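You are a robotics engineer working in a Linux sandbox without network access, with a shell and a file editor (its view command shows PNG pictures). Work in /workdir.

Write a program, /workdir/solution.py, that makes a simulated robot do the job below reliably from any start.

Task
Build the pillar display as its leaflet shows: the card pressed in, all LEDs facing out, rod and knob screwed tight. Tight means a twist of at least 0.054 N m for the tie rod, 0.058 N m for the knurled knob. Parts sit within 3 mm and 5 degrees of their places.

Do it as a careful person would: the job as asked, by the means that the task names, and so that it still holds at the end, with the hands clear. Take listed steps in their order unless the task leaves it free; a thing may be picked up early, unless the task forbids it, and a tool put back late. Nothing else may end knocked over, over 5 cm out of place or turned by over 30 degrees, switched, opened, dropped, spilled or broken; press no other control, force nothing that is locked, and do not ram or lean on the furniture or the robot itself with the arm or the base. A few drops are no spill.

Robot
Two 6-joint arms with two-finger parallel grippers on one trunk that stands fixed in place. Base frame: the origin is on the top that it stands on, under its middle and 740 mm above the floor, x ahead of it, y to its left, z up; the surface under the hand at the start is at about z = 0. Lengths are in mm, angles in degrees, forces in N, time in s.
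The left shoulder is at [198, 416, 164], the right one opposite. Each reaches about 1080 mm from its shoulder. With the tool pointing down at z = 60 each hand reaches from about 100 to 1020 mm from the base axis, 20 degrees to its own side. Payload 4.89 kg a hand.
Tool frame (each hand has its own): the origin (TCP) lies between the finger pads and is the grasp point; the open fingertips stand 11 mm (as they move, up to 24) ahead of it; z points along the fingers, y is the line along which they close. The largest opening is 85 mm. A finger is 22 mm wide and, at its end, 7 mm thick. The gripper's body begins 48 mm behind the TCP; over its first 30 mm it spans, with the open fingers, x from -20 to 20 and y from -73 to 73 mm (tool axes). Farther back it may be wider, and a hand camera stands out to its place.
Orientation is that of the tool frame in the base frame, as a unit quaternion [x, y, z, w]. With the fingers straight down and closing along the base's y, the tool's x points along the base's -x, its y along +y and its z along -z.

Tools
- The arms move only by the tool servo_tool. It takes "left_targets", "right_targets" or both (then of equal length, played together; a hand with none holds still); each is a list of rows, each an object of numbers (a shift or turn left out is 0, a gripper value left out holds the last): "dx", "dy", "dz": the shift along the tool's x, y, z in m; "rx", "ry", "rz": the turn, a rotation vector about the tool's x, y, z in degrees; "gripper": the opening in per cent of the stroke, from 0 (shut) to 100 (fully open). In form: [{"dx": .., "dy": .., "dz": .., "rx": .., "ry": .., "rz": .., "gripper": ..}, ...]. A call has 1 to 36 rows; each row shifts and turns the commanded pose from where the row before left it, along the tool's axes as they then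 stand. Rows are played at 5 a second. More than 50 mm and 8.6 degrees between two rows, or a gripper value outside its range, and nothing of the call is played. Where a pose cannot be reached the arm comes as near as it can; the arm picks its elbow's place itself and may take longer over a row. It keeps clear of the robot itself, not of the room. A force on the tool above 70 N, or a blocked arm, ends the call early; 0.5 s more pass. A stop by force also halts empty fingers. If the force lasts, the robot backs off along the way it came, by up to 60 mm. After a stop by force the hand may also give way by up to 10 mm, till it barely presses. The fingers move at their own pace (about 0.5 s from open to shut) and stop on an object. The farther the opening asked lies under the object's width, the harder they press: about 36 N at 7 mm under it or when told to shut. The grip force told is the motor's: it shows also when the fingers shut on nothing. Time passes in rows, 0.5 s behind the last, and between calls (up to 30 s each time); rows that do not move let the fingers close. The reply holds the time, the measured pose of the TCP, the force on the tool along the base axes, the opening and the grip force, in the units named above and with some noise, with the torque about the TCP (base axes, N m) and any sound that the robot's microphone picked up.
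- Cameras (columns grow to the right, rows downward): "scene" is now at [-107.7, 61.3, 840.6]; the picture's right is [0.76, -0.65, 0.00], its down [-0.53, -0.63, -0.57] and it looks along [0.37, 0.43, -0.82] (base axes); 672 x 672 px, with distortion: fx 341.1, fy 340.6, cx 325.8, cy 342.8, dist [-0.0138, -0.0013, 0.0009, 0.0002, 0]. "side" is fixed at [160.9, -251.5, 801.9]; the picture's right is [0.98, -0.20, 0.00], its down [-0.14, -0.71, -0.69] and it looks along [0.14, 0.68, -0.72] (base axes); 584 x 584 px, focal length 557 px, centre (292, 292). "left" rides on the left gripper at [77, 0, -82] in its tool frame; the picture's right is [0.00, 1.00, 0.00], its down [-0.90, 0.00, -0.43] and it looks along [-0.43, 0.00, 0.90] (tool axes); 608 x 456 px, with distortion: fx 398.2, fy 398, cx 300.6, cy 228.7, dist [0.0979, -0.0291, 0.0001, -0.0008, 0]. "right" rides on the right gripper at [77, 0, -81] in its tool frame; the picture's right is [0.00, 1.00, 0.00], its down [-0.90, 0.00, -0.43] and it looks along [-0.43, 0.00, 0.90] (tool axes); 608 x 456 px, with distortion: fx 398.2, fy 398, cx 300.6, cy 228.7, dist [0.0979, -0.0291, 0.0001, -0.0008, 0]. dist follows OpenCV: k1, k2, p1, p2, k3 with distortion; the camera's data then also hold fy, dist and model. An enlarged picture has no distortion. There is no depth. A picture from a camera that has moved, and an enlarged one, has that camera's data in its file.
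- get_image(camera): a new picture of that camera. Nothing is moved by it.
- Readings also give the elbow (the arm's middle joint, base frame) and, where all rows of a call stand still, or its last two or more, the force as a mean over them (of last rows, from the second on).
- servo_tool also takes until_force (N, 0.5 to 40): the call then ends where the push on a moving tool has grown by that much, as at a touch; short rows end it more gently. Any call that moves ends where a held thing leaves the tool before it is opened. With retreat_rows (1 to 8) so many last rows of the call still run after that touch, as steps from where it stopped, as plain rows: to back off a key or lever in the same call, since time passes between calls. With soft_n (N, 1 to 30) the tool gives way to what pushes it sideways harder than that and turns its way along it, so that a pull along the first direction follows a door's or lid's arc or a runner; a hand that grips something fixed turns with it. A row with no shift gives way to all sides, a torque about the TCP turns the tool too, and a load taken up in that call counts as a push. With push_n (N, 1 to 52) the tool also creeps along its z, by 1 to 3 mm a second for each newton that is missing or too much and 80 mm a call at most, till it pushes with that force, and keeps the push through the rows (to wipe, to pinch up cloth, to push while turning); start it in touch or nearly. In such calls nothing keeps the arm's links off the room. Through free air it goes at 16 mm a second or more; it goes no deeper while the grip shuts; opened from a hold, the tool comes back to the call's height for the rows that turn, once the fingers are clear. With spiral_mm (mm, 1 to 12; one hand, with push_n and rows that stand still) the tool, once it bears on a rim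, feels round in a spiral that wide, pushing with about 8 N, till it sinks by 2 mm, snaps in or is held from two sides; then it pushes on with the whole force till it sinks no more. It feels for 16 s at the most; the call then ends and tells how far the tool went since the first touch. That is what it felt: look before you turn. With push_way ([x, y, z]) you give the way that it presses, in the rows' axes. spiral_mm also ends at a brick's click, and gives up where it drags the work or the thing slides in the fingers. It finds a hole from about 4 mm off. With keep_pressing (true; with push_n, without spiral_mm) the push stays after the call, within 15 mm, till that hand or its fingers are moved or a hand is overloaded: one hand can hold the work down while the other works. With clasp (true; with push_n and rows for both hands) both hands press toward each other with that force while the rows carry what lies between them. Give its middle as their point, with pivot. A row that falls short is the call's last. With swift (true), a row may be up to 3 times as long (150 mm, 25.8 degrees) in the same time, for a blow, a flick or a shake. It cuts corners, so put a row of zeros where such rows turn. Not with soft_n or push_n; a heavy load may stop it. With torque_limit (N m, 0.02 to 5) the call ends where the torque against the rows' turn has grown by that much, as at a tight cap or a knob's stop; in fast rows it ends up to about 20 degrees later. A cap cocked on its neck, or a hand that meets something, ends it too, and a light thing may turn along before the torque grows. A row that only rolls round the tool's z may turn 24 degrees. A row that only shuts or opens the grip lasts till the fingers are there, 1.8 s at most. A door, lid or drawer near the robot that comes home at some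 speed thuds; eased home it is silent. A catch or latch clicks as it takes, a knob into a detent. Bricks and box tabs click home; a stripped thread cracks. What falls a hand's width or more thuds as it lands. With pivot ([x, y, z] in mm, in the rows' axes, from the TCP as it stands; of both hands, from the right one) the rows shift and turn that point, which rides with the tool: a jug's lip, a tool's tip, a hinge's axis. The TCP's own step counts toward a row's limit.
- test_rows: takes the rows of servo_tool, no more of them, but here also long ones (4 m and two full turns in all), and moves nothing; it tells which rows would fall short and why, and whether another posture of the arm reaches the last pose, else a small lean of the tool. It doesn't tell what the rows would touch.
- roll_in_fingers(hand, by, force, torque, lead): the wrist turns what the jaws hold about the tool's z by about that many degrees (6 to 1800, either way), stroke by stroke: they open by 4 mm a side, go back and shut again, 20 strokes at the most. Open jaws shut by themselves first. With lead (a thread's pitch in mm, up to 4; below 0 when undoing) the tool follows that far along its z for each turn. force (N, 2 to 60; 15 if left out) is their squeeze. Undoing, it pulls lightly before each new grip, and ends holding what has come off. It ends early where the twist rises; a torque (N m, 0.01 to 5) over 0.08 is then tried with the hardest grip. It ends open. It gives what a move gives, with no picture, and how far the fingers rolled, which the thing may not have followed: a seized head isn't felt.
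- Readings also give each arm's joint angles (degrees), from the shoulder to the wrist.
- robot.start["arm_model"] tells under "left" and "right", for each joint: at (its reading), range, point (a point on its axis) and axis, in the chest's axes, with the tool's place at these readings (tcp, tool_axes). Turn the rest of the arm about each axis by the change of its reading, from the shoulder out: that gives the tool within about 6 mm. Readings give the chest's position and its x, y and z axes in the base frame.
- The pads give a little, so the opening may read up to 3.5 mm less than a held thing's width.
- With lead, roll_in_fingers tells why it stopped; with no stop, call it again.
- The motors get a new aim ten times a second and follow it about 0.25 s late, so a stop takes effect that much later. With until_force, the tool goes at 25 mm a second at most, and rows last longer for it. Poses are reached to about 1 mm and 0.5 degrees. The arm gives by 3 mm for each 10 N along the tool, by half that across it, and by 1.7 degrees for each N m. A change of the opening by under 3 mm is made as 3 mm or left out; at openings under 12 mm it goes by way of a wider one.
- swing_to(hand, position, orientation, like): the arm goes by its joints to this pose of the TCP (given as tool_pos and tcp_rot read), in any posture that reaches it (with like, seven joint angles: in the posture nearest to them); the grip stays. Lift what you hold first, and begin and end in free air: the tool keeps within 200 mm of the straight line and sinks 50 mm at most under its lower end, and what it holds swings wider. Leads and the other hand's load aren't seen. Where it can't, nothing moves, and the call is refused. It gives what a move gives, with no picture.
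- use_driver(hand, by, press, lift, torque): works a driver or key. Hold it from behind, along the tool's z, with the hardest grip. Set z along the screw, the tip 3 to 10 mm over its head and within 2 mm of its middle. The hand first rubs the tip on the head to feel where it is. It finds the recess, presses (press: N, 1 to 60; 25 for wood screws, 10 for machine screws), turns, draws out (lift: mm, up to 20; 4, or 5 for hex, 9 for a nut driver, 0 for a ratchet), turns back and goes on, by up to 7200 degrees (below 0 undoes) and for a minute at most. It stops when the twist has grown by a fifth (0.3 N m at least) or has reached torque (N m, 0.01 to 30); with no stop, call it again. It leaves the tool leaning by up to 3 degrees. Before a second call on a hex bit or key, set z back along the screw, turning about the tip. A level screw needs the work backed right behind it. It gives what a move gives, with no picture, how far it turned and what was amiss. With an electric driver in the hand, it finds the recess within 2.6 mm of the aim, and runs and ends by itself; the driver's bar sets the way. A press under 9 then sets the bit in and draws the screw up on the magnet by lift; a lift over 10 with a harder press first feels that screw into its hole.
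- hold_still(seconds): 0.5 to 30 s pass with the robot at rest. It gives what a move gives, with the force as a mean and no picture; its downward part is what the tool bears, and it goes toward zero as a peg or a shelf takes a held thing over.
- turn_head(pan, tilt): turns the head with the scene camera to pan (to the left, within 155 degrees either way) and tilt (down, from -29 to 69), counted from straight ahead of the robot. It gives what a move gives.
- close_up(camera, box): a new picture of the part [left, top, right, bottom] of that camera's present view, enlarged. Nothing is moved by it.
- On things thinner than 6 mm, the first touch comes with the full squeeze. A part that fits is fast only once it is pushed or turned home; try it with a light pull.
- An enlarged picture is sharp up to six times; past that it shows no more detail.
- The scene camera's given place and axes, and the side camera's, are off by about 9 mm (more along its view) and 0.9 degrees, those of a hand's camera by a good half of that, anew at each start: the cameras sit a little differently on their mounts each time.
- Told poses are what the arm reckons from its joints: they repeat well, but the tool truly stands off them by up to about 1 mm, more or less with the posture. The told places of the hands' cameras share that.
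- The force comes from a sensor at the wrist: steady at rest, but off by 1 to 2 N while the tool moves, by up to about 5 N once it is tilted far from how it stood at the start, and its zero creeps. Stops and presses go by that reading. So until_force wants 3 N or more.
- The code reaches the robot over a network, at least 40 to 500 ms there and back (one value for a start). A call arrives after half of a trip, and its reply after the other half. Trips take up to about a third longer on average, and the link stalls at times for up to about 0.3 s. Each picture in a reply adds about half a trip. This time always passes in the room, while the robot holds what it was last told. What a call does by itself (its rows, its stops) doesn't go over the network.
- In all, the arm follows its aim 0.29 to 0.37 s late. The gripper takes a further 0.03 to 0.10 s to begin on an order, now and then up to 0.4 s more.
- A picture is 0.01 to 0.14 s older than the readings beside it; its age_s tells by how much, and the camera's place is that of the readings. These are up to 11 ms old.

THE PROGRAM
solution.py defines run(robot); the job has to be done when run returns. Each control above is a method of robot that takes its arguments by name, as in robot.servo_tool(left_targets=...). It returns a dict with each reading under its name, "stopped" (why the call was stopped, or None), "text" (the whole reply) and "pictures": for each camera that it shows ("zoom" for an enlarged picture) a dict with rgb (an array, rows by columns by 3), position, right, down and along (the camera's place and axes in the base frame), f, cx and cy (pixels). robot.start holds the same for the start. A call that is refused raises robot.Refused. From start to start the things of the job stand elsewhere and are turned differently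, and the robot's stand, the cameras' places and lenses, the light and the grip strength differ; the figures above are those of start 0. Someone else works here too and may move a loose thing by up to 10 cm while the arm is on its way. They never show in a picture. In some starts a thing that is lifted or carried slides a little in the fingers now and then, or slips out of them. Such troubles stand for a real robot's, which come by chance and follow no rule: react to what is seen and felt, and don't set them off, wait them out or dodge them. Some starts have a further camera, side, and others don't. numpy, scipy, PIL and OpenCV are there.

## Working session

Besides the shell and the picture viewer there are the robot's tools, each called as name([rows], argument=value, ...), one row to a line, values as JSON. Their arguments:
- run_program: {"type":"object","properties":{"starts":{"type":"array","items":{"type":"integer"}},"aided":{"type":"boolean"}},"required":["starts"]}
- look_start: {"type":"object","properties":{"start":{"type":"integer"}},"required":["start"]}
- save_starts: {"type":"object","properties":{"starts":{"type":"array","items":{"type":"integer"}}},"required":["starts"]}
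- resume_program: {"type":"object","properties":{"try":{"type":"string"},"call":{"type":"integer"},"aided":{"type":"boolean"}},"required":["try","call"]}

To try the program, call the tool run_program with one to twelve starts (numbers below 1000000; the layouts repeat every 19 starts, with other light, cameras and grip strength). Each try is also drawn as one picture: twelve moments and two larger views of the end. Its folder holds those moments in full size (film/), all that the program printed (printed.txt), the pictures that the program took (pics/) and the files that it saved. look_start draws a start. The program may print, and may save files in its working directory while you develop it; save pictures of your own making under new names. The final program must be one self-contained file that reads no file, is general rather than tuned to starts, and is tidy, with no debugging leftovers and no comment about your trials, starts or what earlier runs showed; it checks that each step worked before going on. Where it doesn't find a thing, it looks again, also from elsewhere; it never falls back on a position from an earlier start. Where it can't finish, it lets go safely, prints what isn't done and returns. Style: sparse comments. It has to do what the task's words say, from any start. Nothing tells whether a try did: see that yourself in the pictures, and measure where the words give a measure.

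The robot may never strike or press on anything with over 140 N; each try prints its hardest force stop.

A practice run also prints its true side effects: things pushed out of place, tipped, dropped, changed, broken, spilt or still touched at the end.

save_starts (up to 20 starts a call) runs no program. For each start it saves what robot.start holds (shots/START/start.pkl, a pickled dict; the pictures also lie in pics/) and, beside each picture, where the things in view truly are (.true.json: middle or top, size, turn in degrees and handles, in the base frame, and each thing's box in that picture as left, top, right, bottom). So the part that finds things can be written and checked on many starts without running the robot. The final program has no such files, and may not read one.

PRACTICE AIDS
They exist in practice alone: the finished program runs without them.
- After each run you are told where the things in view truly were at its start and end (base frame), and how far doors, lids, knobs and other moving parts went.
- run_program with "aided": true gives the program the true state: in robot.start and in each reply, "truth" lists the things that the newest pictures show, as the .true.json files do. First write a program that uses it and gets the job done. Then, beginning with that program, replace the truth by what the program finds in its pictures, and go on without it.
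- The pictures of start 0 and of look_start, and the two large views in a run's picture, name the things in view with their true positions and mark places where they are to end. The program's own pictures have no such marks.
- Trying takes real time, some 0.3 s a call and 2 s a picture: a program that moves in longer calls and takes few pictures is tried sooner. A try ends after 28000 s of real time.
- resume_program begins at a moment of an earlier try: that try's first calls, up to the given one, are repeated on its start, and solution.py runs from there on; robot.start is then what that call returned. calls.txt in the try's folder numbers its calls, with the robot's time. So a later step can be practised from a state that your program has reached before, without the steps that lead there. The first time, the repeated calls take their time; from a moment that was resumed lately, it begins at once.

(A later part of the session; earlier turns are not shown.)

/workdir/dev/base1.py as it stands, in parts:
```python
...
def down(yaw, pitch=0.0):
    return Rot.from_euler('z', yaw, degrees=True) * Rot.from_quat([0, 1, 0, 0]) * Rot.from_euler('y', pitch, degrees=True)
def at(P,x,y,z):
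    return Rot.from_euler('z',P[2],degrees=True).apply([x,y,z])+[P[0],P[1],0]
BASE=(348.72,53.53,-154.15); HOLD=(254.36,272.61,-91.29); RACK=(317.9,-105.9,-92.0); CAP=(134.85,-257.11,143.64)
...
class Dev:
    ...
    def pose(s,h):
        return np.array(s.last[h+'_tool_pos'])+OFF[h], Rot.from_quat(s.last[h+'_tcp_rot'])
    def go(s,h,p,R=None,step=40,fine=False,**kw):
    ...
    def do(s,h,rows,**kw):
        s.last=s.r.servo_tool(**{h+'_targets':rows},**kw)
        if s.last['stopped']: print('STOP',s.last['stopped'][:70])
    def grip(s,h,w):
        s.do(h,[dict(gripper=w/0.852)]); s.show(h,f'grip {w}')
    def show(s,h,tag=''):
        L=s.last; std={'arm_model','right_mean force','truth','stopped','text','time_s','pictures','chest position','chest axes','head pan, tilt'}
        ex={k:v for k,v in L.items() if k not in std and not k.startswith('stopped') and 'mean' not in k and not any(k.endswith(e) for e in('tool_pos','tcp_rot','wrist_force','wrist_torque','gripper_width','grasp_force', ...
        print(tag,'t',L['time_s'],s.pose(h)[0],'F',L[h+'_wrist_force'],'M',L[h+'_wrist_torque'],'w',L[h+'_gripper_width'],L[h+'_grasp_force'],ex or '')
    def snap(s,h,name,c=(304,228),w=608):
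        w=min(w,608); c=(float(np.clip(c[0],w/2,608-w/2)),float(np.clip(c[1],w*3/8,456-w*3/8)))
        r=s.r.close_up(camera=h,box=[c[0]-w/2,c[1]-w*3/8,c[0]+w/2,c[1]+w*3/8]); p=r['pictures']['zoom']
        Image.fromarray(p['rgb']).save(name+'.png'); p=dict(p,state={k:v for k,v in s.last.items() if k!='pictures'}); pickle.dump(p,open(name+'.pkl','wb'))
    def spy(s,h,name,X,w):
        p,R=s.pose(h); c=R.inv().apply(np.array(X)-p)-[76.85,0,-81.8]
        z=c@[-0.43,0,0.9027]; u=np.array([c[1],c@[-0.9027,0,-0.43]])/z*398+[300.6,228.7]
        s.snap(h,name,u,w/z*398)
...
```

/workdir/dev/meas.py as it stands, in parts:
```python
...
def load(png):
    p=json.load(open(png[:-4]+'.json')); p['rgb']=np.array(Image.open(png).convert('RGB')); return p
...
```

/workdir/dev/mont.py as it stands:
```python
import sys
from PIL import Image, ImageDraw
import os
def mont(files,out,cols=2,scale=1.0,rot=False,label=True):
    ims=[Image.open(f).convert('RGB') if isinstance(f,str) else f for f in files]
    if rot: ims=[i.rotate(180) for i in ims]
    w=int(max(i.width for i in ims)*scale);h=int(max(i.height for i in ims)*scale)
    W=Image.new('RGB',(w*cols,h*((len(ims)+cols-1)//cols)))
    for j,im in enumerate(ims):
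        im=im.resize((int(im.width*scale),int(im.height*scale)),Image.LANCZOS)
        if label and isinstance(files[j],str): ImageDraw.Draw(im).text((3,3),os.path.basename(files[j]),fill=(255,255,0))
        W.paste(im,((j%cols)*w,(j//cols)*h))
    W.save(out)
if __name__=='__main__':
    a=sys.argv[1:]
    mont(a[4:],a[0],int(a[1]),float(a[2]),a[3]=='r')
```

```bash
cd /workdir && python3 - <<'EOF'
import pickle, numpy as np
for s in range(19):
    d=pickle.load(open(f'shots/{s}/start.pkl','rb'))
    print(s, d['left_tool_pos'], np.round(d['left_joint angles'][:2]), d['right_tool_pos'], np.round(d['right_joint angles'][:2]), d['head pan, tilt'])
d=pickle.load(open(f'shots/8/start.pkl','rb'))
import pprint; 
for j in d['arm_model']['left'].items(): print(j)
EOF
ls shots/8 shots/8/pics; python3 dev/mont.py /tmp/m.png 3 0.8 n shots/8/pics/*side.png shots/11/pics/*side.png shots/15/pics/*side.png shots/8/pics/*scene.png shots/11/pics/*scene.png shots/15/pics/*scene.png
```

```text
0 [208.1, 915.3, 344.8] [-88.   1.] [473.3, 31.2, 316.4] [35. 14.] [49.5, 55.3]
1 [641.1, 89.9, 250.8] [18. 23.] [550.4, -451.3, 350.3] [-20.  -3.] [-1.6, 57.9]
2 [559.7, 41.3, 330.3] [25. 16.] [527.6, -561.2, 283.2] [-33.  -2.] [-8.0, 61.7]
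3 [613.8, 460.6, 296.7] [-18.   7.] [465.9, -91.8, 349.2] [24.  2.] [15.2, 61.8]
4 [526.9, 192.2, 351.3] [11.  1.] [601.6, -187.3, 336.8] [10. 11.] [0.6, 66.2]
5 [561.1, 3.4, 314.5] [28. 20.] [463.6, -449.2, 343.4] [-24. -15.] [-12.9, 50.7]
6 [427.6, 486.3, 292.6] [-31. -20.] [473.7, 24.4, 282.5] [34. 14.] [40.8, 61.1]
7 [474.1, 10.2, 274.9] [31. 11.] [470.4, -422.6, 342.5] [-19. -14.] [-6.7, 66.2]
8 [437.3, 478.9, 351.2] [-29. -18.] [474.7, 6.5, 276.4] [33. 13.] [45.7, 46.9]
9 [597.3, 484.0, 254.1] [-21.   6.] [553.5, -86.4, 353.1] [21. 12.] [13.7, 65.0]
10 [261.3, 397.0, 248.1] [-35. -52.] [384.9, 55.7, 330.6] [42.  9.] [38.0, 53.9]
11 [407.0, 466.1, 318.8] [-30. -23.] [561.7, 6.9, 303.7] [29. 21.] [39.3, 61.2]
12 [373.0, 462.9, 263.5] [-33. -29.] [386.2, 46.9, 324.8] [42.  8.] [28.5, 48.4]
13 [554.0, 419.4, 323.3] [-16.  -2.] [621.3, -106.4, 257.4] [17. 20.] [3.1, 61.9]
14 [534.1, 171.8, 338.4] [13.  4.] [488.1, -277.3, 264.2] [ 1. -7.] [-5.5, 60.8]
15 [372.6, 419.5, 351.2] [-25. -29.] [387.0, 36.1, 317.4] [40.  7.] [41.6, 51.8]
16 [556.1, 74.0, 329.3] [22. 13.] [476.8, -392.5, 252.2] [-15. -12.] [-12.7, 65.3]
17 [661.4, 464.3, 297.6] [-17.  13.] [547.7, -120.3, 264.9] [18. 10.] [-0.1, 58.9]
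18 [377.5, 460.4, 271.4] [-32. -28.] [385.0, 52.2, 307.0] [42.  9.] [24.2, 49.8]
('at', [-29.41, -18.36, 0.0, 104.59, 86.28, 90.02, -29.49])
('range', [[-170.0, 170.0], [-95.0, 112.0], [0.0, 0.0], [2.0, 164.0], [-66.0, 273.0], [-170.0, 170.0], [-175.0, 175.0]])
('point', [[60.0, 420.0, 0.0], [127.8, 299.8, 0.0], [127.8, 299.8, 0.0], [-53.2, 348.2, 403.4], [287.5, 540.2, 429.2], [349.9, 429.6, 429.2], [437.1, 478.8, 329.3]])
('axis', [[0.0, 0.0, -1.0], [-0.491, 0.8711, 0.0], [0.0, 0.0, 0.0], [-0.491, 0.8711, 0.0], [0.491, -0.8711, 0.0], [0.8711, 0.491, 0.0009], [-0.0007, -0.0007, 1.0]])
('slides', [False, False, False, False, False, False, False])
('tcp', [437.2, 478.9, 187.3])
('tool_axes', [[-1.0, 0.0014, -0.0007], [0.0014, 1.0, 0.0007], [0.0007, 0.0007, -1.0]])
shots/8:
pics
start.pkl

shots/8/pics:
000_left.json
000_left.png
000_left.true.json
000_right.json
000_right.png
000_right.true.json
000_scene.json
000_scene.png
000_scene.true.json
000_side.json
000_side.png
000_side.true.json
```

View /tmp/m.png

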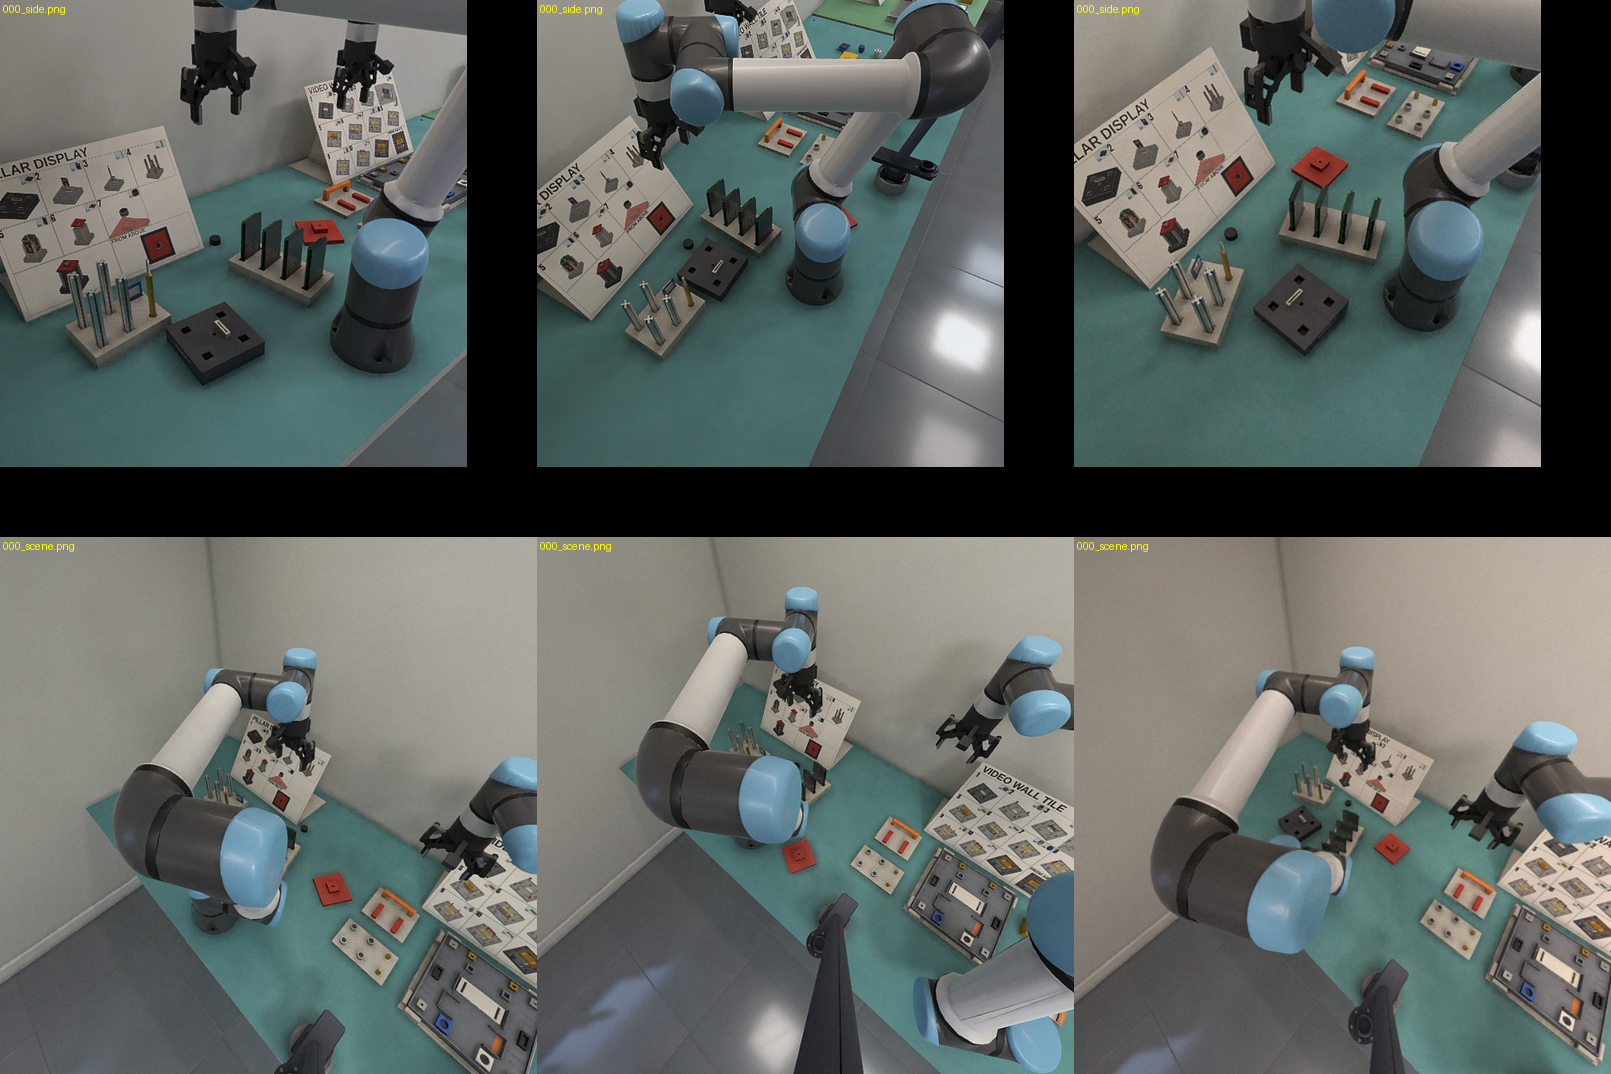

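```bash
cd /workdir && cp dev/base1.py solution.py && cat >> solution.py <<'EOF'
def run(robot):
    d=Dev(robot); h='left'
    r=400
    for az in (20,30,40,50,60):
        d.go(h,[60+r*np.cos(np.radians(az)),420+r*np.sin(np.radians(az)),330],step=20)
        print(az,d.last['left_joint angles'][:2],d.last['stopped'],d.last.get('heard'))
        if d.last['stopped']: break
    robot.close_up(camera='side',box=[150,150,584,584])
EOF
```

```text
(no output)
```

run_program(starts=[8,15])

```text
start 8: the program ran to its end; ended at 10 s after 6 calls; force stops 0; side effects: pillar module is still touched; picture: runs/017_start8/film.png
truly, at the start (base frame, mm): pillar base middle [234.0, 650.0, 21.0], turned 174.0 degrees; corner post middle [346.0, 814.0, 75.0], turned -86.0 degrees; corner post middle [350.0, 759.0, 75.0], turned -86.0 degrees; corner post middle [410.0, 818.0, 75.0], turned -86.0 degrees; corner post middle [413.0, 763.0, 75.0], turned -86.0 degrees; narrow led module middle [231.0, 393.0, 64.0], turned -78.0 degrees; narrow led module middle [284.0, 404.0, 64.0], turned -78.0 degrees; narrow led module middle [337.0, 415.0, 64.0], turned -78.0 degrees; narrow led module middle [390.0, 426.0, 64.0], turned -78.0 degrees; pillar cap middle [376.0, 207.0, 13.0], turned -122.0 degrees; player card middle [418.0, 709.0, 34.0], turned -86.0 degrees; tie rod middle [350.0, 706.0, 83.0], turned -86.0 degrees; knurled knob middle [509.0, 434.0, 9.0], turned 6.0 degrees; carrying handle middle [471.0, 30.0, 26.0], turned -90.0 degrees; side lock middle [409.0, -2.0, 16.0], turned -90.0 degrees; side lock middle [409.0, 62.0, 16.0], turned -90.0 degrees
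truly, at the end (base frame, mm): pillar base middle [234.0, 650.0, 21.0], turned 174.0 degrees; corner post middle [346.0, 814.0, 75.0], turned -86.0 degrees; corner post middle [350.0, 759.0, 75.0], turned -86.0 degrees; corner post middle [410.0, 818.0, 75.0], turned -86.0 degrees; corner post middle [413.0, 763.0, 75.0], turned -86.0 degrees; narrow led module middle [252.0, 472.0, 68.0], turned -93.0 degrees; narrow led module middle [303.0, 462.0, 64.0], turned -93.0 degrees; narrow led module middle [357.0, 459.0, 64.0], turned -94.0 degrees; narrow led module middle [411.0, 455.0, 64.0], turned -94.0 degrees; pillar cap middle [376.0, 207.0, 13.0], turned -122.0 degrees; player card middle [418.0, 709.0, 34.0], turned -86.0 degrees; tie rod middle [350.0, 706.0, 83.0], turned -86.0 degrees; knurled knob middle [509.0, 434.0, 9.0], turned 6.0 degrees; carrying handle middle [471.0, 30.0, 26.0], turned -90.0 degrees; side lock middle [409.0, -2.0, 16.0], turned -90.0 degrees; side lock middle [409.0, 62.0, 16.0], turned -90.0 degrees
20 [-39.8, -15.8] None None
30 [-49.7, -15.7] None None
40 [-59.8, -15.8] None None
50 [-69.6, -15.7] None None
60 [-79.7, -15.7] None None

start 15: the program ran to its end; ended at 10 s after 6 calls; force stops 0; side effects: pillar module is still touched; picture: runs/017_start15/film.png
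truly, at the start (base frame, mm): pillar base middle [246.0, 572.0, 21.0], turned -99.0 degrees; corner post middle [366.0, 701.0, 75.0], turned -72.0 degrees; corner post middle [383.0, 648.0, 75.0], turned -72.0 degrees; corner post middle [427.0, 721.0, 75.0], turned -72.0 degrees; corner post middle [444.0, 668.0, 75.0], turned -72.0 degrees; narrow led module middle [206.0, 362.0, 64.0], turned -76.0 degrees; narrow led module middle [259.0, 376.0, 64.0], turned -76.0 degrees; narrow led module middle [311.0, 389.0, 64.0], turned -76.0 degrees; narrow led module middle [364.0, 402.0, 64.0], turned -76.0 degrees; pillar cap middle [408.0, 227.0, 13.0], turned -96.0 degrees; player card middle [461.0, 616.0, 34.0], turned -72.0 degrees; tie rod middle [397.0, 597.0, 83.0], turned -72.0 degrees; knurled knob middle [471.0, 500.0, 9.0], turned -40.0 degrees; side lock middle [409.0, -38.0, 16.0], turned -90.0 degrees; magnet foot middle [312.0, -14.0, 18.0], turned -90.0 degrees; carrying handle middle [471.0, -70.0, 26.0], turned -90.0 degrees
truly, at the end (base frame, mm): pillar base middle [246.0, 575.0, 21.0], turned -97.0 degrees; corner post middle [366.0, 701.0, 75.0], turned -72.0 degrees; corner post middle [383.0, 648.0, 75.0], turned -72.0 degrees; corner post middle [427.0, 721.0, 75.0], turned -72.0 degrees; corner post middle [444.0, 668.0, 75.0], turned -72.0 degrees; narrow led module middle [247.0, 467.0, 75.0], turned -89.0 degrees; narrow led module middle [298.0, 461.0, 72.0], turned -90.0 degrees; narrow led module middle [353.0, 461.0, 72.0], turned -90.0 degrees; narrow led module middle [407.0, 461.0, 72.0], turned -90.0 degrees; pillar cap middle [408.0, 227.0, 13.0], turned -96.0 degrees; player card middle [461.0, 616.0, 34.0], turned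 -72.0 degrees; tie rod middle [397.0, 597.0, 83.0], turned -72.0 degrees; knurled knob middle [471.0, 500.0, 9.0], turned -40.0 degrees; side lock middle [409.0, -38.0, 16.0], turned -90.0 degrees; magnet foot middle [312.0, -14.0, 18.0], turned -90.0 degrees; carrying handle middle [471.0, -70.0, 26.0], turned -90.0 degrees
20 [-39.7, -15.7] None None
30 [-49.7, -15.6] None None
40 [-59.7, -15.7] None None
50 [-69.7, -15.6] None None
60 [-79.6, -15.7] None None
```

```bash
cd /workdir && tail -8 runs/014_start4/printed.txt | cut -c1-200; head -12 runs/015_start4/calls.txt; sed -n '178,200p' runs/015_start4/calls.txt; ls runs/015_start4/film runs/016_start4/film; head -3 runs/016_start4/calls.txt; wc -l runs/01[456]*/calls.txt
```

```text
  err [0.43 0.55 0.6 ] [ 0.19 -0.31  0.17]
STOP stopped in row 13 (left hand): the force on the tool changed by as much as was asked; the commanded pose now lies on the row's line, as far along as the tool got
in t 397.0 [366.35 103.38 151.6 ] F [0.0, -0.4, 0.8] M [0.06, -0.04, -0.01] w 14.8 28.7 {'stopped in row 13 (left hand)': "the force on the tool changed by as much as was asked; the commanded pose now
 t 398.3 [366.25 103.38 151.6 ] F [0.1, -0.3, 0.3] M [0.04, -0.03, -0.01] w 14.8 28.8 {'left_mean force': [0.19, -0.4, 0.44]}
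grip 30 t 399.5 [366.25 103.38 151.6 ] F [0.1, -0.2, -0.3] M [0.01, 0.03, 0.0] w 30.4 0.0 {'left_mean force': [-0.01, -0.41, 0.35]}
  err [-0.63  0.22  0.  ] [ 0.    0.   -0.11]
grip 0 t 414.5 [ 344.85 -107.12  125.9 ] F [0.2, -0.6, 0.9] M [0.06, -0.07, 0.0] w 13.3 29.0 {'left_mean force': [0.07, -0.53, 0.86]}
lifted t 416.3 [ 344.85 -106.92  159.9 ] F [-0.1, -0.7, -0.2] M [0.07, -0.01, -0.01] w 13.3 29.2 
1 3.5 s servo_tool
2 7.0 s servo_tool
3 8.4 s servo_tool
4 10.2 s servo_tool
5 11.5 s servo_tool
6 11.7 s close_up
7 13.6 s servo_tool
8 14.8 s servo_tool
9 15.1 s close_up
10 17.2 s servo_tool
11 19.0 s servo_tool
12 22.5 s servo_tool
178 403.4 s close_up
179 407.7 s servo_tool
180 409.4 s servo_tool
181 410.7 s servo_tool
182 411.1 s close_up
183 413.3 s servo_tool
184 414.5 s servo_tool
185 416.2 s servo_tool
186 418.2 s servo_tool
187 419.8 s servo_tool
188 420.1 s close_up
189 420.6 s close_up
190 424.2 s servo_tool
191 424.4 s close_up
192 429.8 s servo_tool
193 431.6 s servo_tool
194 433.1 s servo_tool
195 434.3 s servo_tool
196 434.6 s close_up
197 440.6 s servo_tool
198 441.8 s servo_tool
199 443.4 s servo_tool
200 444.7 s servo_tool
runs/015_start4/film:
00_159s.png
01_210s.png
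02_300s.png
03_318s.png
04_354s.png
05_373s.png
06_414s.png
07_441s.png
08_490s.png
09_517s.png
10_575s.png
11_575s.png

runs/016_start4/film:
00_424s.png
01_448s.png
02_448s.png
03_472s.png
04_499s.png
05_499s.png
06_528s.png
07_528s.png
08_556s.png
09_589s.png
10_589s.png
11_613s.png
1 3.5 s servo_tool
2 7.0 s servo_tool
3 8.4 s servo_tool
  193 runs/014_start4/calls.txt
  268 runs/015_start4/calls.txt
  290 runs/016_start4/calls.txt
  751 total
```

View /workdir/runs/016_start4/film.png

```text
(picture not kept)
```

```bash
cd /workdir && sed -n '255,272p' runs/016_start4/calls.txt | tr '\n' ';'; cp dev/base1.py solution.py && cat >> solution.py <<'EOF'
def truth(d,cam='left'):
    r=d.r.get_image(camera=cam); return r['truth']
def run(robot):
    d=Dev(robot); h='left'
    B=BASE; tilt=-22; off=-6
    def tcp(P,z): return at(P,off,0,z-12)-down(P[2],tilt).apply([0,0,12])
    d.show(h)
    t=truth(d,'scene'); print(t if not isinstance(t,list) else [x for x in t if 'post' in str(x)][:5])
    d.snap(h,'mod_over',(290,230),400)
    d.go('right',[120,-1050,380],down(-80)); print(d.last['right_joint angles'])
EOF
```

```text
255 553.3 s servo_tool;256 556.0 s servo_tool;257 558.5 s servo_tool;258 561.2 s servo_tool;259 563.3 s servo_tool;260 564.5 s servo_tool;261 565.7 s servo_tool;262 567.5 s servo_tool;263 568.8 s servo_tool;264 570.6 s servo_tool;265 572.7 s servo_tool;266 574.8 s servo_tool;267 576.8 s servo_tool;268 578.2 s servo_tool;269 579.5 s servo_tool;270 581.0 s servo_tool;271 582.2 s servo_tool;272 583.9 s servo_tool;
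```

resume_program(try="016_start4", call=269, aided=true)

```text
start 4: the program ran to its end; ended at 583 s after 3 calls; force stops 0; side effects: pillar module is still touched; picture: runs/018_start4/film.png
truly, at the start (base frame, mm): pillar base middle [349.0, 54.0, 21.0], turned -154.0 degrees; corner post middle [224.0, 328.0, 75.0], turned -91.0 degrees; corner post middle [223.0, 273.0, 75.0], turned -91.0 degrees; corner post middle [288.0, 327.0, 75.0], turned -91.0 degrees; corner post middle [287.0, 272.0, 75.0], turned -91.0 degrees; narrow led module middle [237.0, -103.0, 64.0], turned -92.0 degrees; narrow led module middle [291.0, -105.0, 64.0], turned -92.0 degrees; narrow led module middle [345.0, -107.0, 64.0], turned -92.0 degrees; narrow led module middle [399.0, -108.0, 64.0], turned -92.0 degrees; pillar cap middle [135.0, -257.0, 13.0], turned 144.0 degrees; player card middle [286.0, 217.0, 34.0], turned -91.0 degrees; tie rod middle [219.0, 220.0, 83.0], turned -91.0 degrees; knurled knob middle [178.0, -4.0, 9.0], turned -139.0 degrees; pillar leaflet middle [570.0, 154.0, 133.0], turned -88.0 degrees; module holder middle [318.0, -106.0, 14.0], turned -92.0 degrees; post holder middle [255.0, 273.0, 14.0], turned -91.0 degrees
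truly, at the end (base frame, mm): pillar base middle [349.0, 54.0, 21.0], turned -154.0 degrees; corner post middle [299.0, 71.0, 85.0], turned -64.0 degrees; corner post middle [332.0, 3.0, 85.0], turned -64.0 degrees; corner post middle [366.0, 104.0, 85.0], turned -64.0 degrees; corner post middle [399.0, 36.0, 85.0], turned -64.0 degrees; narrow led module middle [366.0, 19.0, 94.0], turned 25.0 degrees; narrow led module middle [315.0, 38.0, 94.0], turned -64.0 degrees; narrow led module middle [334.0, 88.0, 222.0], turned -154.0 degrees; narrow led module middle [383.0, 69.0, 94.0], turned 116.0 degrees; pillar cap middle [135.0, -257.0, 13.0], turned 144.0 degrees; player card middle [356.0, 38.0, 65.0], turned 26.0 degrees; tie rod middle [349.0, 54.0, 105.0], turned -148.0 degrees; knurled knob middle [178.0, -4.0, 9.0], turned -139.0 degrees; pillar leaflet middle [570.0, 154.0, 133.0], turned -88.0 degrees; module holder middle [318.0, -106.0, 14.0], turned -92.0 degrees; post holder middle [254.0, 273.0, 14.0], turned -91.0 degrees
 t 579.5 [342.25  91.88 281.1 ] F [-0.2, -0.4, -0.1] M [0.06, -0.05, -0.02] w 12.7 29.3 
[{'name': 'corner post', 'centre': [299.0, 71.0, 85.0], 'size': [15.0, 15.0, 141.0], 'yaw': -64.0, 'tilt': 0, 'foot_top_z': [14.0, 155.0]}, {'name': 'corner post', 'centre': [332.0, 3.0, 85.0], 'size': [15.0, 15.0, 141.0], 'yaw': -64.0, 'tilt': 0, 'foot_top_z': [14.0, 155.0]}, {'name': 'corner post', 'centre': [366.0, 104.0, 85.0], 'size': [15.0, 15.0, 141.0], 'yaw': -64.0, 'tilt': 0, 'foot_top_z': [14.0, 155.0]}, {'name': 'corner post', 'centre': [399.0, 36.0, 85.0], 'size': [15.0, 15.0, 141.0], 'yaw': -64.0, 'tilt': 0, 'foot_top_z': [14.0, 155.0]}, {'name': 'post holder', 'centre': [254.0, 273.0, 14.0], 'size': [160.0, 110.0, 28.0], 'yaw':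 -91.0, 'tilt': 0, 'foot_top_z': [0.0, 28.0]}]
[-96.7, 17.9, 0.0, 64.2, 82.0, 90.2, -16.9]
```

```bash
cd /workdir && cp dev/base1.py solution.py && cat >> solution.py <<'EOF'
def run(robot):
    d=Dev(robot); h='left'
    B=BASE; tilt=-22; off=-6
    def tcp(P,z): return at(P,off,0,z-12)-down(P[2],tilt).apply([0,0,12])
    T=(*at(B,0,-37.5,0)[:2],B[2])
    for k in range(8):
        d.do(h,[dict(zip(('dx','dy','dz'),d.pose(h)[1].inv().apply([0,0,-0.0025])))]+[{}]); d.show(h)
        if d.last['left_wrist_force'][2]>15: return
    d.go(h,tcp(T,148),step=5,until_force=8); d.show(h,f'in {tcp(T,154)}')
    if d.pose(h)[0][2]>160: return
    d.grip(h,19); d.go(h,d.pose(h)[0]+[0,0,110]); d.grip(h,30)
    d.go(h,at(B,0,0,300),down(-60))
    yaw=CAP[2]-180
    d.grip(h,50);d.go(h,at(CAP,0,0,250),down(yaw)); d.go(h,at(CAP,0,0,100),down(yaw),fine=True); d.show(h); d.snap(h,'cap_pre',(290,260),500)
    d.go(h,at(CAP,0,0,36),step=15); d.grip(h,0); d.go(h,at(CAP,0,0,60),step=10); d.show(h); d.snap(h,'cap_hand'); d.go(h,[230,-150,300])
    d.go(h,[330,-20,400],down(-90,-75)); d.show(h)
    d.go('right',[380,-660,340],down(-20));d.go('right',[380,-460,340],down(40)); d.go('right',[330,-380,290],Rot.from_euler('z',90,degrees=True)*down(0,-70)); d.show('right'); d.spy('right','cap_spy',[330,-45,395],190)
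EOF
```

```text
(no output)
```

resume_program(try="018_start4", call=272)

```text
start 4: the program ran to its end; ended at 636 s after 28 calls; force stops 0; side effects: pillar cap is still touched; picture: runs/019_start4/film.png
truly, at the start (base frame, mm): pillar base middle [349.0, 54.0, 21.0], turned -154.0 degrees; corner post middle [224.0, 328.0, 75.0], turned -91.0 degrees; corner post middle [223.0, 273.0, 75.0], turned -91.0 degrees; corner post middle [288.0, 327.0, 75.0], turned -91.0 degrees; corner post middle [287.0, 272.0, 75.0], turned -91.0 degrees; narrow led module middle [237.0, -103.0, 64.0], turned -92.0 degrees; narrow led module middle [291.0, -105.0, 64.0], turned -92.0 degrees; narrow led module middle [345.0, -107.0, 64.0], turned -92.0 degrees; narrow led module middle [399.0, -108.0, 64.0], turned -92.0 degrees; pillar cap middle [135.0, -257.0, 13.0], turned 144.0 degrees; player card middle [286.0, 217.0, 34.0], turned -91.0 degrees; tie rod middle [219.0, 220.0, 83.0], turned -91.0 degrees; knurled knob middle [178.0, -4.0, 9.0], turned -139.0 degrees; pillar leaflet middle [570.0, 154.0, 133.0], turned -88.0 degrees; module holder middle [318.0, -106.0, 14.0], turned -92.0 degrees; post holder middle [255.0, 273.0, 14.0], turned -91.0 degrees
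truly, at the end (base frame, mm): pillar base middle [349.0, 54.0, 21.0], turned -154.0 degrees; corner post middle [299.0, 71.0, 85.0], turned -64.0 degrees; corner post middle [332.0, 3.0, 85.0], turned -64.0 degrees; corner post middle [366.0, 104.0, 85.0], turned -64.0 degrees; corner post middle [399.0, 36.0, 85.0], turned -64.0 degrees; narrow led module middle [366.0, 19.0, 94.0], turned 25.0 degrees; narrow led module middle [315.0, 38.0, 94.0], turned -64.0 degrees; narrow led module middle [332.0, 88.0, 94.0], turned -154.0 degrees; narrow led module middle [383.0, 70.0, 94.0], turned 116.0 degrees; pillar cap middle [330.0, -42.0, 395.0], turned 92.0 degrees; player card middle [355.0, 38.0, 65.0], turned 26.0 degrees; tie rod middle [349.0, 54.0, 105.0], turned -148.0 degrees; knurled knob middle [178.0, -4.0, 9.0], turned -139.0 degrees; side lock middle [359.0, -438.0, 16.0], turned -90.0 degrees; magnet foot middle [262.0, -414.0, 18.0], turned -90.0 degrees; carrying handle middle [421.0, -470.0, 26.0], turned -90.0 degrees
 t 584.1 [341.05  91.98 278.7 ] F [0.1, -0.1, -0.6] M [0.01, 0.03, -0.01] w 12.7 28.9 
 t 585.4 [341.25  91.98 276.8 ] F [-0.1, -0.5, -1.0] M [0.06, 0.01, -0.03] w 12.7 28.6 
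 t 586.6 [341.15  91.78 274.1 ] F [0.0, -0.5, -0.6] M [0.08, 0.02, -0.05] w 12.7 28.8 
 t 587.9 [341.15  91.88 272.  ] F [0.0, -0.1, -0.3] M [0.02, 0.01, -0.01] w 12.7 28.9 
 t 589.1 [341.05  91.98 268.8 ] F [-0.2, -0.2, -0.4] M [0.02, -0.02, -0.01] w 12.7 28.7 
 t 590.4 [341.05  92.08 266.7 ] F [0.3, 0.1, -0.2] M [0.0, 0.06, 0.01] w 12.7 28.6 
 t 591.6 [341.05  91.68 264.3 ] F [-0.5, 0.0, -0.1] M [0.02, -0.05, 0.0] w 12.7 29.0 
 t 592.8 [341.45  91.58 261.8 ] F [-0.1, 0.2, -0.5] M [-0.03, 0.01, 0.01] w 12.7 28.5 
STOP stopped in row 24 (left hand): the force on the tool changed by as muc
in [341.81  91.85 153.13] t 598.4 [342.05  92.38 152.9 ] F [-0.6, -0.6, 0.6] M [0.0, 0.01, -0.01] w 12.7 29.1 
grip 19 t 600.0 [342.05  92.38 152.8 ] F [0.0, -0.7, 0.1] M [0.07, 0.0, -0.04] w 19.2 0.2 
grip 30 t 602.8 [341.85  92.48 262.8 ] F [-0.3, -0.2, 0.0] M [0.03, -0.02, -0.04] w 30.0 0.1 
grip 50 t 608.0 [348.15  53.18 300.5 ] F [-0.1, -0.5, -0.2] M [0.03, 0.0, -0.01] w 50.1 0.2 
  err [ 0.4  -0.51 -0.2 ] [ 0.   -0.36 -0.47]
 t 614.1 [ 135.25 -257.62   99.8 ] F [0.1, -0.7, -0.1] M [0.06, 0.02, 0.01] w 50.1 0.1 
grip 0 t 618.0 [ 134.75 -256.42   35.6 ] F [-1.2, 0.8, 2.3] M [0.07, -0.14, 0.03] w 34.1 29.0 
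 t 619.7 [ 134.35 -257.42   59.6 ] F [-0.3, -0.6, -1.5] M [0.05, -0.04, -0.02] w 34.1 29.4 
 t 626.3 [330.35 -20.12 400.4 ] F [0.2, -1.0, -2.6] M [-0.02, 0.04, 0.01] w 34.1 28.5 
 t 635.5 [ 330.2 -380.3  290.1] F [2.6, 1.9, 1.8] M [-0.29, 0.12, 0.34] w 85.2 0.0
```

View /workdir/runs/018_start4/mod_over.png

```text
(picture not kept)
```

```bash
cd /workdir && python3 dev/mont.py /tmp/m.png 2 1.0 n runs/019_start4/cap_spy.png runs/019_start4/cap_hand.png
```

```text
(no output)
```

View /tmp/m.png

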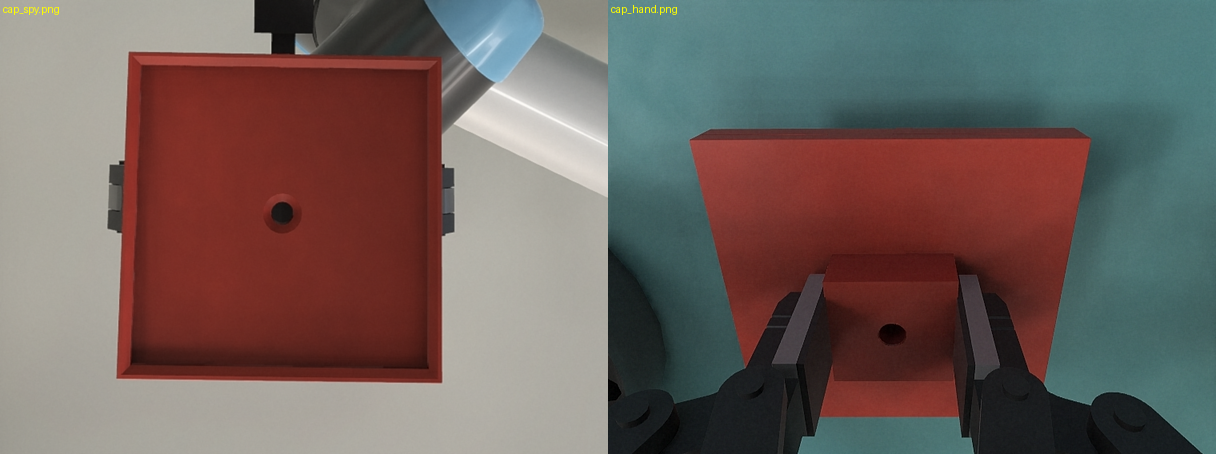

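```bash
cd /workdir && cp dev/base1.py solution.py && cat >> solution.py <<'EOF'
def run(robot):
    d=Dev(robot); h='left'
    B=BASE
    d.go('right',[450,-460,340],down(0))
    d.go(h,at(B,0,0,330),down(B[2]+90)); d.go(h,at(B,0,0,230),down(B[2]+90),fine=True)
    d.go(h,at(B,0,0,175),step=4,until_force=8); d.show(h,'cap')
    d.grip(h,50); d.go(h,at(B,0,0,260)); d.snap(h,'cap_on',(290,230),400)
    d.grip(h,45)
    K=(178,-4,0)
    d.go(h,at(K,0,0,260),down(-60)); d.go(h,at(K,0,0,70),down(-60),fine=True); d.snap(h,'knob_pre',(290,260),200)
    d.go(h,at(K,0,0,26),step=10); d.grip(h,0); d.go(h,at(K,0,0,50),step=10); d.snap(h,'knob_hand',(300,330),250); d.go(h,at(K,0,0,300))
    d.go(h,[330,-120,400],down(-90,-75))
    d.go('right',[380,-460,340],down(40)); d.go('right',[330,-380,290],Rot.from_euler('z',90,degrees=True)*down(0,-60)); d.spy('right','knob_spy',[330,-140,395],70)
    d.go('right',[450,-460,340],down(0))
    d.go(h,at(B,0,0,330),down(-60)); d.go(h,at(B,0,0,218),down(-60),fine=True); d.snap(h,'knob_over',(300,300),250)
    d.go(h,at(B,0,0,195),step=2,until_force=4); d.show(h,'knob')
    for i in range(3):
        d.last=robot.roll_in_fingers(hand=h,by=900,lead=1.0,torque=0.078); d.show(h,'roll'); print(d.last['stopped'])
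        if d.last['stopped']: break
    d.snap(h,'knob_on',(300,300),250)
EOF
```

```text
(no output)
```

resume_program(try="019_start4", call=300)

```text
start 4: the program ran to its end; ended at 855 s after 32 calls; force stops 0; side effects: none; picture: runs/020_start4/film.png
truly, at the start (base frame, mm): pillar base middle [349.0, 54.0, 21.0], turned -154.0 degrees; corner post middle [224.0, 328.0, 75.0], turned -91.0 degrees; corner post middle [223.0, 273.0, 75.0], turned -91.0 degrees; corner post middle [288.0, 327.0, 75.0], turned -91.0 degrees; corner post middle [287.0, 272.0, 75.0], turned -91.0 degrees; narrow led module middle [237.0, -103.0, 64.0], turned -92.0 degrees; narrow led module middle [291.0, -105.0, 64.0], turned -92.0 degrees; narrow led module middle [345.0, -107.0, 64.0], turned -92.0 degrees; narrow led module middle [399.0, -108.0, 64.0], turned -92.0 degrees; pillar cap middle [135.0, -257.0, 13.0], turned 144.0 degrees; player card middle [286.0, 217.0, 34.0], turned -91.0 degrees; tie rod middle [219.0, 220.0, 83.0], turned -91.0 degrees; knurled knob middle [178.0, -4.0, 9.0], turned -139.0 degrees; pillar leaflet middle [570.0, 154.0, 133.0], turned -88.0 degrees; module holder middle [318.0, -106.0, 14.0], turned -92.0 degrees; post holder middle [255.0, 273.0, 14.0], turned -91.0 degrees
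truly, at the end (base frame, mm): pillar base middle [349.0, 54.0, 21.0], turned -154.0 degrees; corner post middle [298.0, 71.0, 85.0], turned -64.0 degrees; corner post middle [331.0, 3.0, 85.0], turned -64.0 degrees; corner post middle [366.0, 104.0, 85.0], turned -64.0 degrees; corner post middle [399.0, 36.0, 85.0], turned -64.0 degrees; narrow led module middle [366.0, 19.0, 94.0], turned 26.0 degrees; narrow led module middle [315.0, 38.0, 94.0], turned -64.0 degrees; narrow led module middle [332.0, 88.0, 94.0], turned -154.0 degrees; narrow led module middle [383.0, 70.0, 94.0], turned 116.0 degrees; pillar cap middle [348.0, 54.0, 161.0], turned 116.0 degrees; player card middle [355.0, 38.0, 65.0], turned 26.0 degrees; tie rod middle [349.0, 54.0, 105.0], turned -148.0 degrees; knurled knob middle [349.0, 54.0, 183.0], turned 72.0 degrees; module holder middle [318.0, -106.0, 14.0], turned -92.0 degrees; pillar leaflet middle [570.0, 154.0, 133.0], turned -88.0 degrees; post holder middle [254.0, 273.0, 14.0], turned -91.0 degrees
  err [0.33 0.45 0.3 ] [-0.23  0.28  0.04]
STOP stopped in row 5 (left hand): the force on the tool changed by as much
cap t 647.4 [349.55  53.48 219.6 ] F [-0.1, -1.6, -0.2] M [0.08, -0.09, 0.01] w 34.1 28.7 
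grip 50 t 648.7 [349.45  53.38 219.6 ] F [-0.3, -0.3, 0.4] M [0.03, -0.05, -0.01] w 50.4 0.0 
grip 45 t 652.0 [348.25  54.38 260.5 ] F [-0.4, -0.1, -0.2] M [-0.01, -0.05, -0.01] w 45.6 0.2 
  err [ 0.45 -0.72  0.3 ] [ 0.    0.   -0.26]
grip 0 t 661.2 [178.45  -3.72  26.1 ] F [-0.3, -0.6, 0.2] M [0.07, -0.03, 0.01] w 27.6 29.0 
  err [ 0.23  0.25 -0.3 ] [-0.07 -0.35 -0.1 ]
STOP stopped in row 7 (left hand): the force on the tool changed by as much
knob t 687.2 [349.15  53.68 209.2 ] F [-0.5, -0.5, 0.6] M [0.08, -0.03, 0.03] w 27.6 28.6 
roll t 746.5 [348.95  53.08 205.9 ] F [0.2, -0.5, 0.5] M [0.06, 0.05, 0.01] w 41.2 0.0 {'fingers rolled': 900.0, 'strokes': 7}
None
roll t 807.3 [348.65  52.68 203.3 ] F [-0.2, -0.6, 0.6] M [0.08, -0.03, -0.02] w 41.2 0.1 {'fingers rolled': 900.0, 'strokes': 7}
None
roll t 854.4 [348.85  52.98 202.  ] F [-0.2, -0.3, 0.4] M [0.01, -0.02, -0.01] w 41.2 0.1 {'fingers rolled': 492.0, 'strokes': 6}
the twist at the wrist rose to the torque asked for
```

```bash
cd /workdir && python3 dev/mont.py /tmp/m.png 3 0.7 n runs/020_start4/cap_on.png runs/020_start4/knob_pre.png runs/020_start4/knob_hand.png runs/020_start4/knob_spy.png runs/020_start4/knob_over.png runs/020_start4/knob_on.png; cp dev/base1.py solution.py && cat >> solution.py <<'EOF'
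def run(robot):
    d=Dev(robot); h='left'
    B=BASE
    d.go(h,[330,-20,400],down(-90,-35)); d.spy('right','cap_spy',[330,-35,375],130)
    d.go('right',[380,-400,190],Rot.from_euler('z',90,degrees=True)*down(0,-60))
    d.go(h,at(B,0,0,330),down(B[2]+90)); d.go(h,at(B,0,0,226),down(B[2]+90),fine=True)
    for k in range(16):
        d.do(h,[dict(dz=0.003),{}]); d.show(h)
        if k in (1,): d.spy('right',f'cap_in{k}',at(B,0,0,180),130)
        if abs(d.last['left_wrist_force'][2])>15: break
EOF
```

```text
(no output)
```

resume_program(try="019_start4", call=300)

```text
start 4: the program ran to its end; ended at 666 s after 23 calls; force stops 0; side effects: pillar cap is still touched; picture: runs/021_start4/film.png
truly, at the start (base frame, mm): pillar base middle [349.0, 54.0, 21.0], turned -154.0 degrees; corner post middle [224.0, 328.0, 75.0], turned -91.0 degrees; corner post middle [223.0, 273.0, 75.0], turned -91.0 degrees; corner post middle [288.0, 327.0, 75.0], turned -91.0 degrees; corner post middle [287.0, 272.0, 75.0], turned -91.0 degrees; narrow led module middle [237.0, -103.0, 64.0], turned -92.0 degrees; narrow led module middle [291.0, -105.0, 64.0], turned -92.0 degrees; narrow led module middle [345.0, -107.0, 64.0], turned -92.0 degrees; narrow led module middle [399.0, -108.0, 64.0], turned -92.0 degrees; pillar cap middle [135.0, -257.0, 13.0], turned 144.0 degrees; player card middle [286.0, 217.0, 34.0], turned -91.0 degrees; tie rod middle [219.0, 220.0, 83.0], turned -91.0 degrees; knurled knob middle [178.0, -4.0, 9.0], turned -139.0 degrees; pillar leaflet middle [570.0, 154.0, 133.0], turned -88.0 degrees; module holder middle [318.0, -106.0, 14.0], turned -92.0 degrees; post holder middle [255.0, 273.0, 14.0],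 turned -91.0 degrees
truly, at the end (base frame, mm): pillar base middle [349.0, 54.0, 21.0], turned -154.0 degrees; corner post middle [299.0, 71.0, 85.0], turned -64.0 degrees; corner post middle [332.0, 4.0, 85.0], turned -64.0 degrees; corner post middle [366.0, 104.0, 85.0], turned -64.0 degrees; corner post middle [399.0, 36.0, 85.0], turned -64.0 degrees; narrow led module middle [366.0, 19.0, 94.0], turned 26.0 degrees; narrow led module middle [315.0, 38.0, 94.0], turned -64.0 degrees; narrow led module middle [332.0, 88.0, 94.0], turned -154.0 degrees; narrow led module middle [383.0, 70.0, 94.0], turned 116.0 degrees; pillar cap middle [348.0, 54.0, 161.0], turned 116.0 degrees; tie rod middle [349.0, 54.0, 105.0], turned -148.0 degrees; knurled knob middle [178.0, -4.0, 9.0], turned -139.0 degrees; carrying handle middle [421.0, -470.0, 26.0], turned -90.0 degrees; side lock middle [359.0, -438.0, 16.0], turned -90.0 degrees; lock holder middle [385.0, -470.0, 7.0], turned -90.0 degrees; side lock middle [359.0, -502.0, 16.0], turned -90.0 degrees
  err [0.13 0.25 0.  ] [0.   0.   0.14]
 t 646.4 [349.05  53.48 223.3 ] F [-0.3, -0.7, -1.2] M [0.05, -0.04, -0.02] w 34.1 28.7 
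 t 647.6 [349.25  53.38 219.8 ] F [-0.2, -1.0, -1.3] M [0.1, -0.02, 0.01] w 34.1 28.5 
 t 649.3 [348.95  53.18 217.2 ] F [-0.6, -1.4, -1.0] M [0.17, -0.08, 0.01] w 34.1 28.7 
 t 650.6 [348.85  53.28 214.3 ] F [-0.3, -0.8, -1.1] M [0.09, -0.04, 0.0] w 34.1 28.5 
 t 651.8 [349.05  53.18 211.9 ] F [-0.2, -1.3, 0.3] M [0.04, -0.06, 0.01] w 34.1 28.9 
 t 653.0 [349.55  52.28 210.7 ] F [-0.2, -2.8, 4.1] M [-0.04, -0.13, 0.03] w 34.1 28.7 
 t 654.2 [349.25  52.08 206.5 ] F [1.9, -4.1, 0.7] M [-0.01, -0.15, 0.0] w 34.1 29.0 
 t 655.4 [349.35  52.18 203.  ] F [2.0, -4.2, 0.7] M [-0.01, -0.2, 0.0] w 34.1 28.9 
 t 656.7 [349.15  52.38 200.2 ] F [2.5, -3.9, 0.8] M [-0.01, -0.09, 0.03] w 34.1 28.9 
 t 657.9 [349.35  52.18 197.2 ] F [2.5, -3.6, 0.7] M [-0.1, -0.14, 0.01] w 34.1 29.1 
 t 659.1 [349.45  52.28 194.4 ] F [2.3, -4.4, 0.6] M [-0.02, -0.2, 0.01] w 34.1 28.8 
 t 660.5 [349.25  52.38 191.1 ] F [2.2, -4.2, 0.8] M [-0.01, -0.17, 0.02] w 34.1 28.8 
 t 661.8 [349.25  52.18 188.2 ] F [2.3, -3.7, 0.2] M [-0.02, -0.08, 0.0] w 34.1 28.8 
 t 663.0 [349.55  52.58 186.7 ] F [0.2, -2.2, 4.2] M [-0.23, -0.16, -0.01] w 34.1 28.9 
 t 664.2 [349.25  52.58 185.4 ] F [0.6, -1.4, 8.8] M [-0.2, -0.07, 0.01] w 34.1 28.8 
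 t 665.5 [349.65  52.28 185.4 ] F [-1.5, -1.2, 16.7] M [-0.09, -0.06, -0.01] w 34.1 28.4
```

View /tmp/m.png

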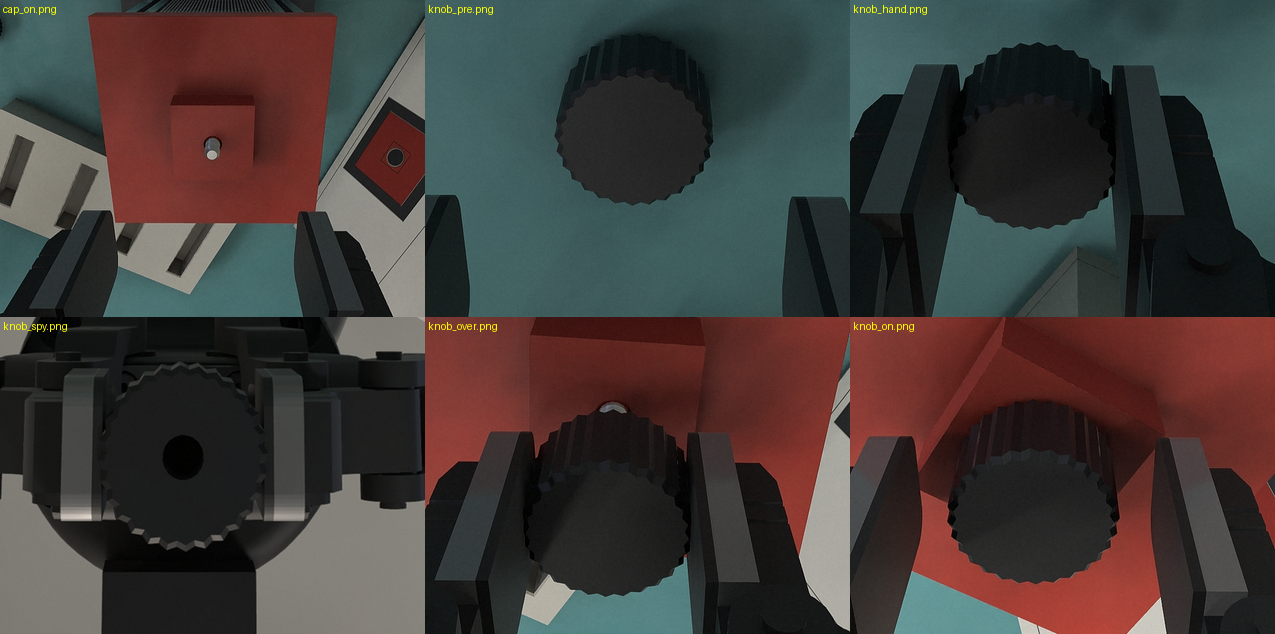

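```bash
cd /workdir && python3 dev/mont.py /tmp/m.png 2 0.8 n runs/021_start4/cap_spy.png runs/021_start4/cap_in1.png; python3 - <<'EOF'
import json
for t in json.load(open('/workdir/shots/4/pics/000_side.true.json')): print(t)
EOF
cp dev/base1.py solution.py && cat >> solution.py <<'EOF'
def run(robot):
    d=Dev(robot); h='left'
    print(d.last['left_joint angles'])
    d.do(h,[dict(rz=-20)]*4+[{}]); d.grip(h,0); d.do(h,[{},{},{}]); m0=d.last['left_wrist_torque'][2]; d.show(h)
    for k in range(14):
        d.do(h,[dict(rz=5),{}]); print(k,d.last['left_wrist_torque'][2],d.last.get('heard'),d.last['left_gripper_width'],d.last['stopped'])
    d.grip(h,45)
EOF
```

```text
time_s
things
```

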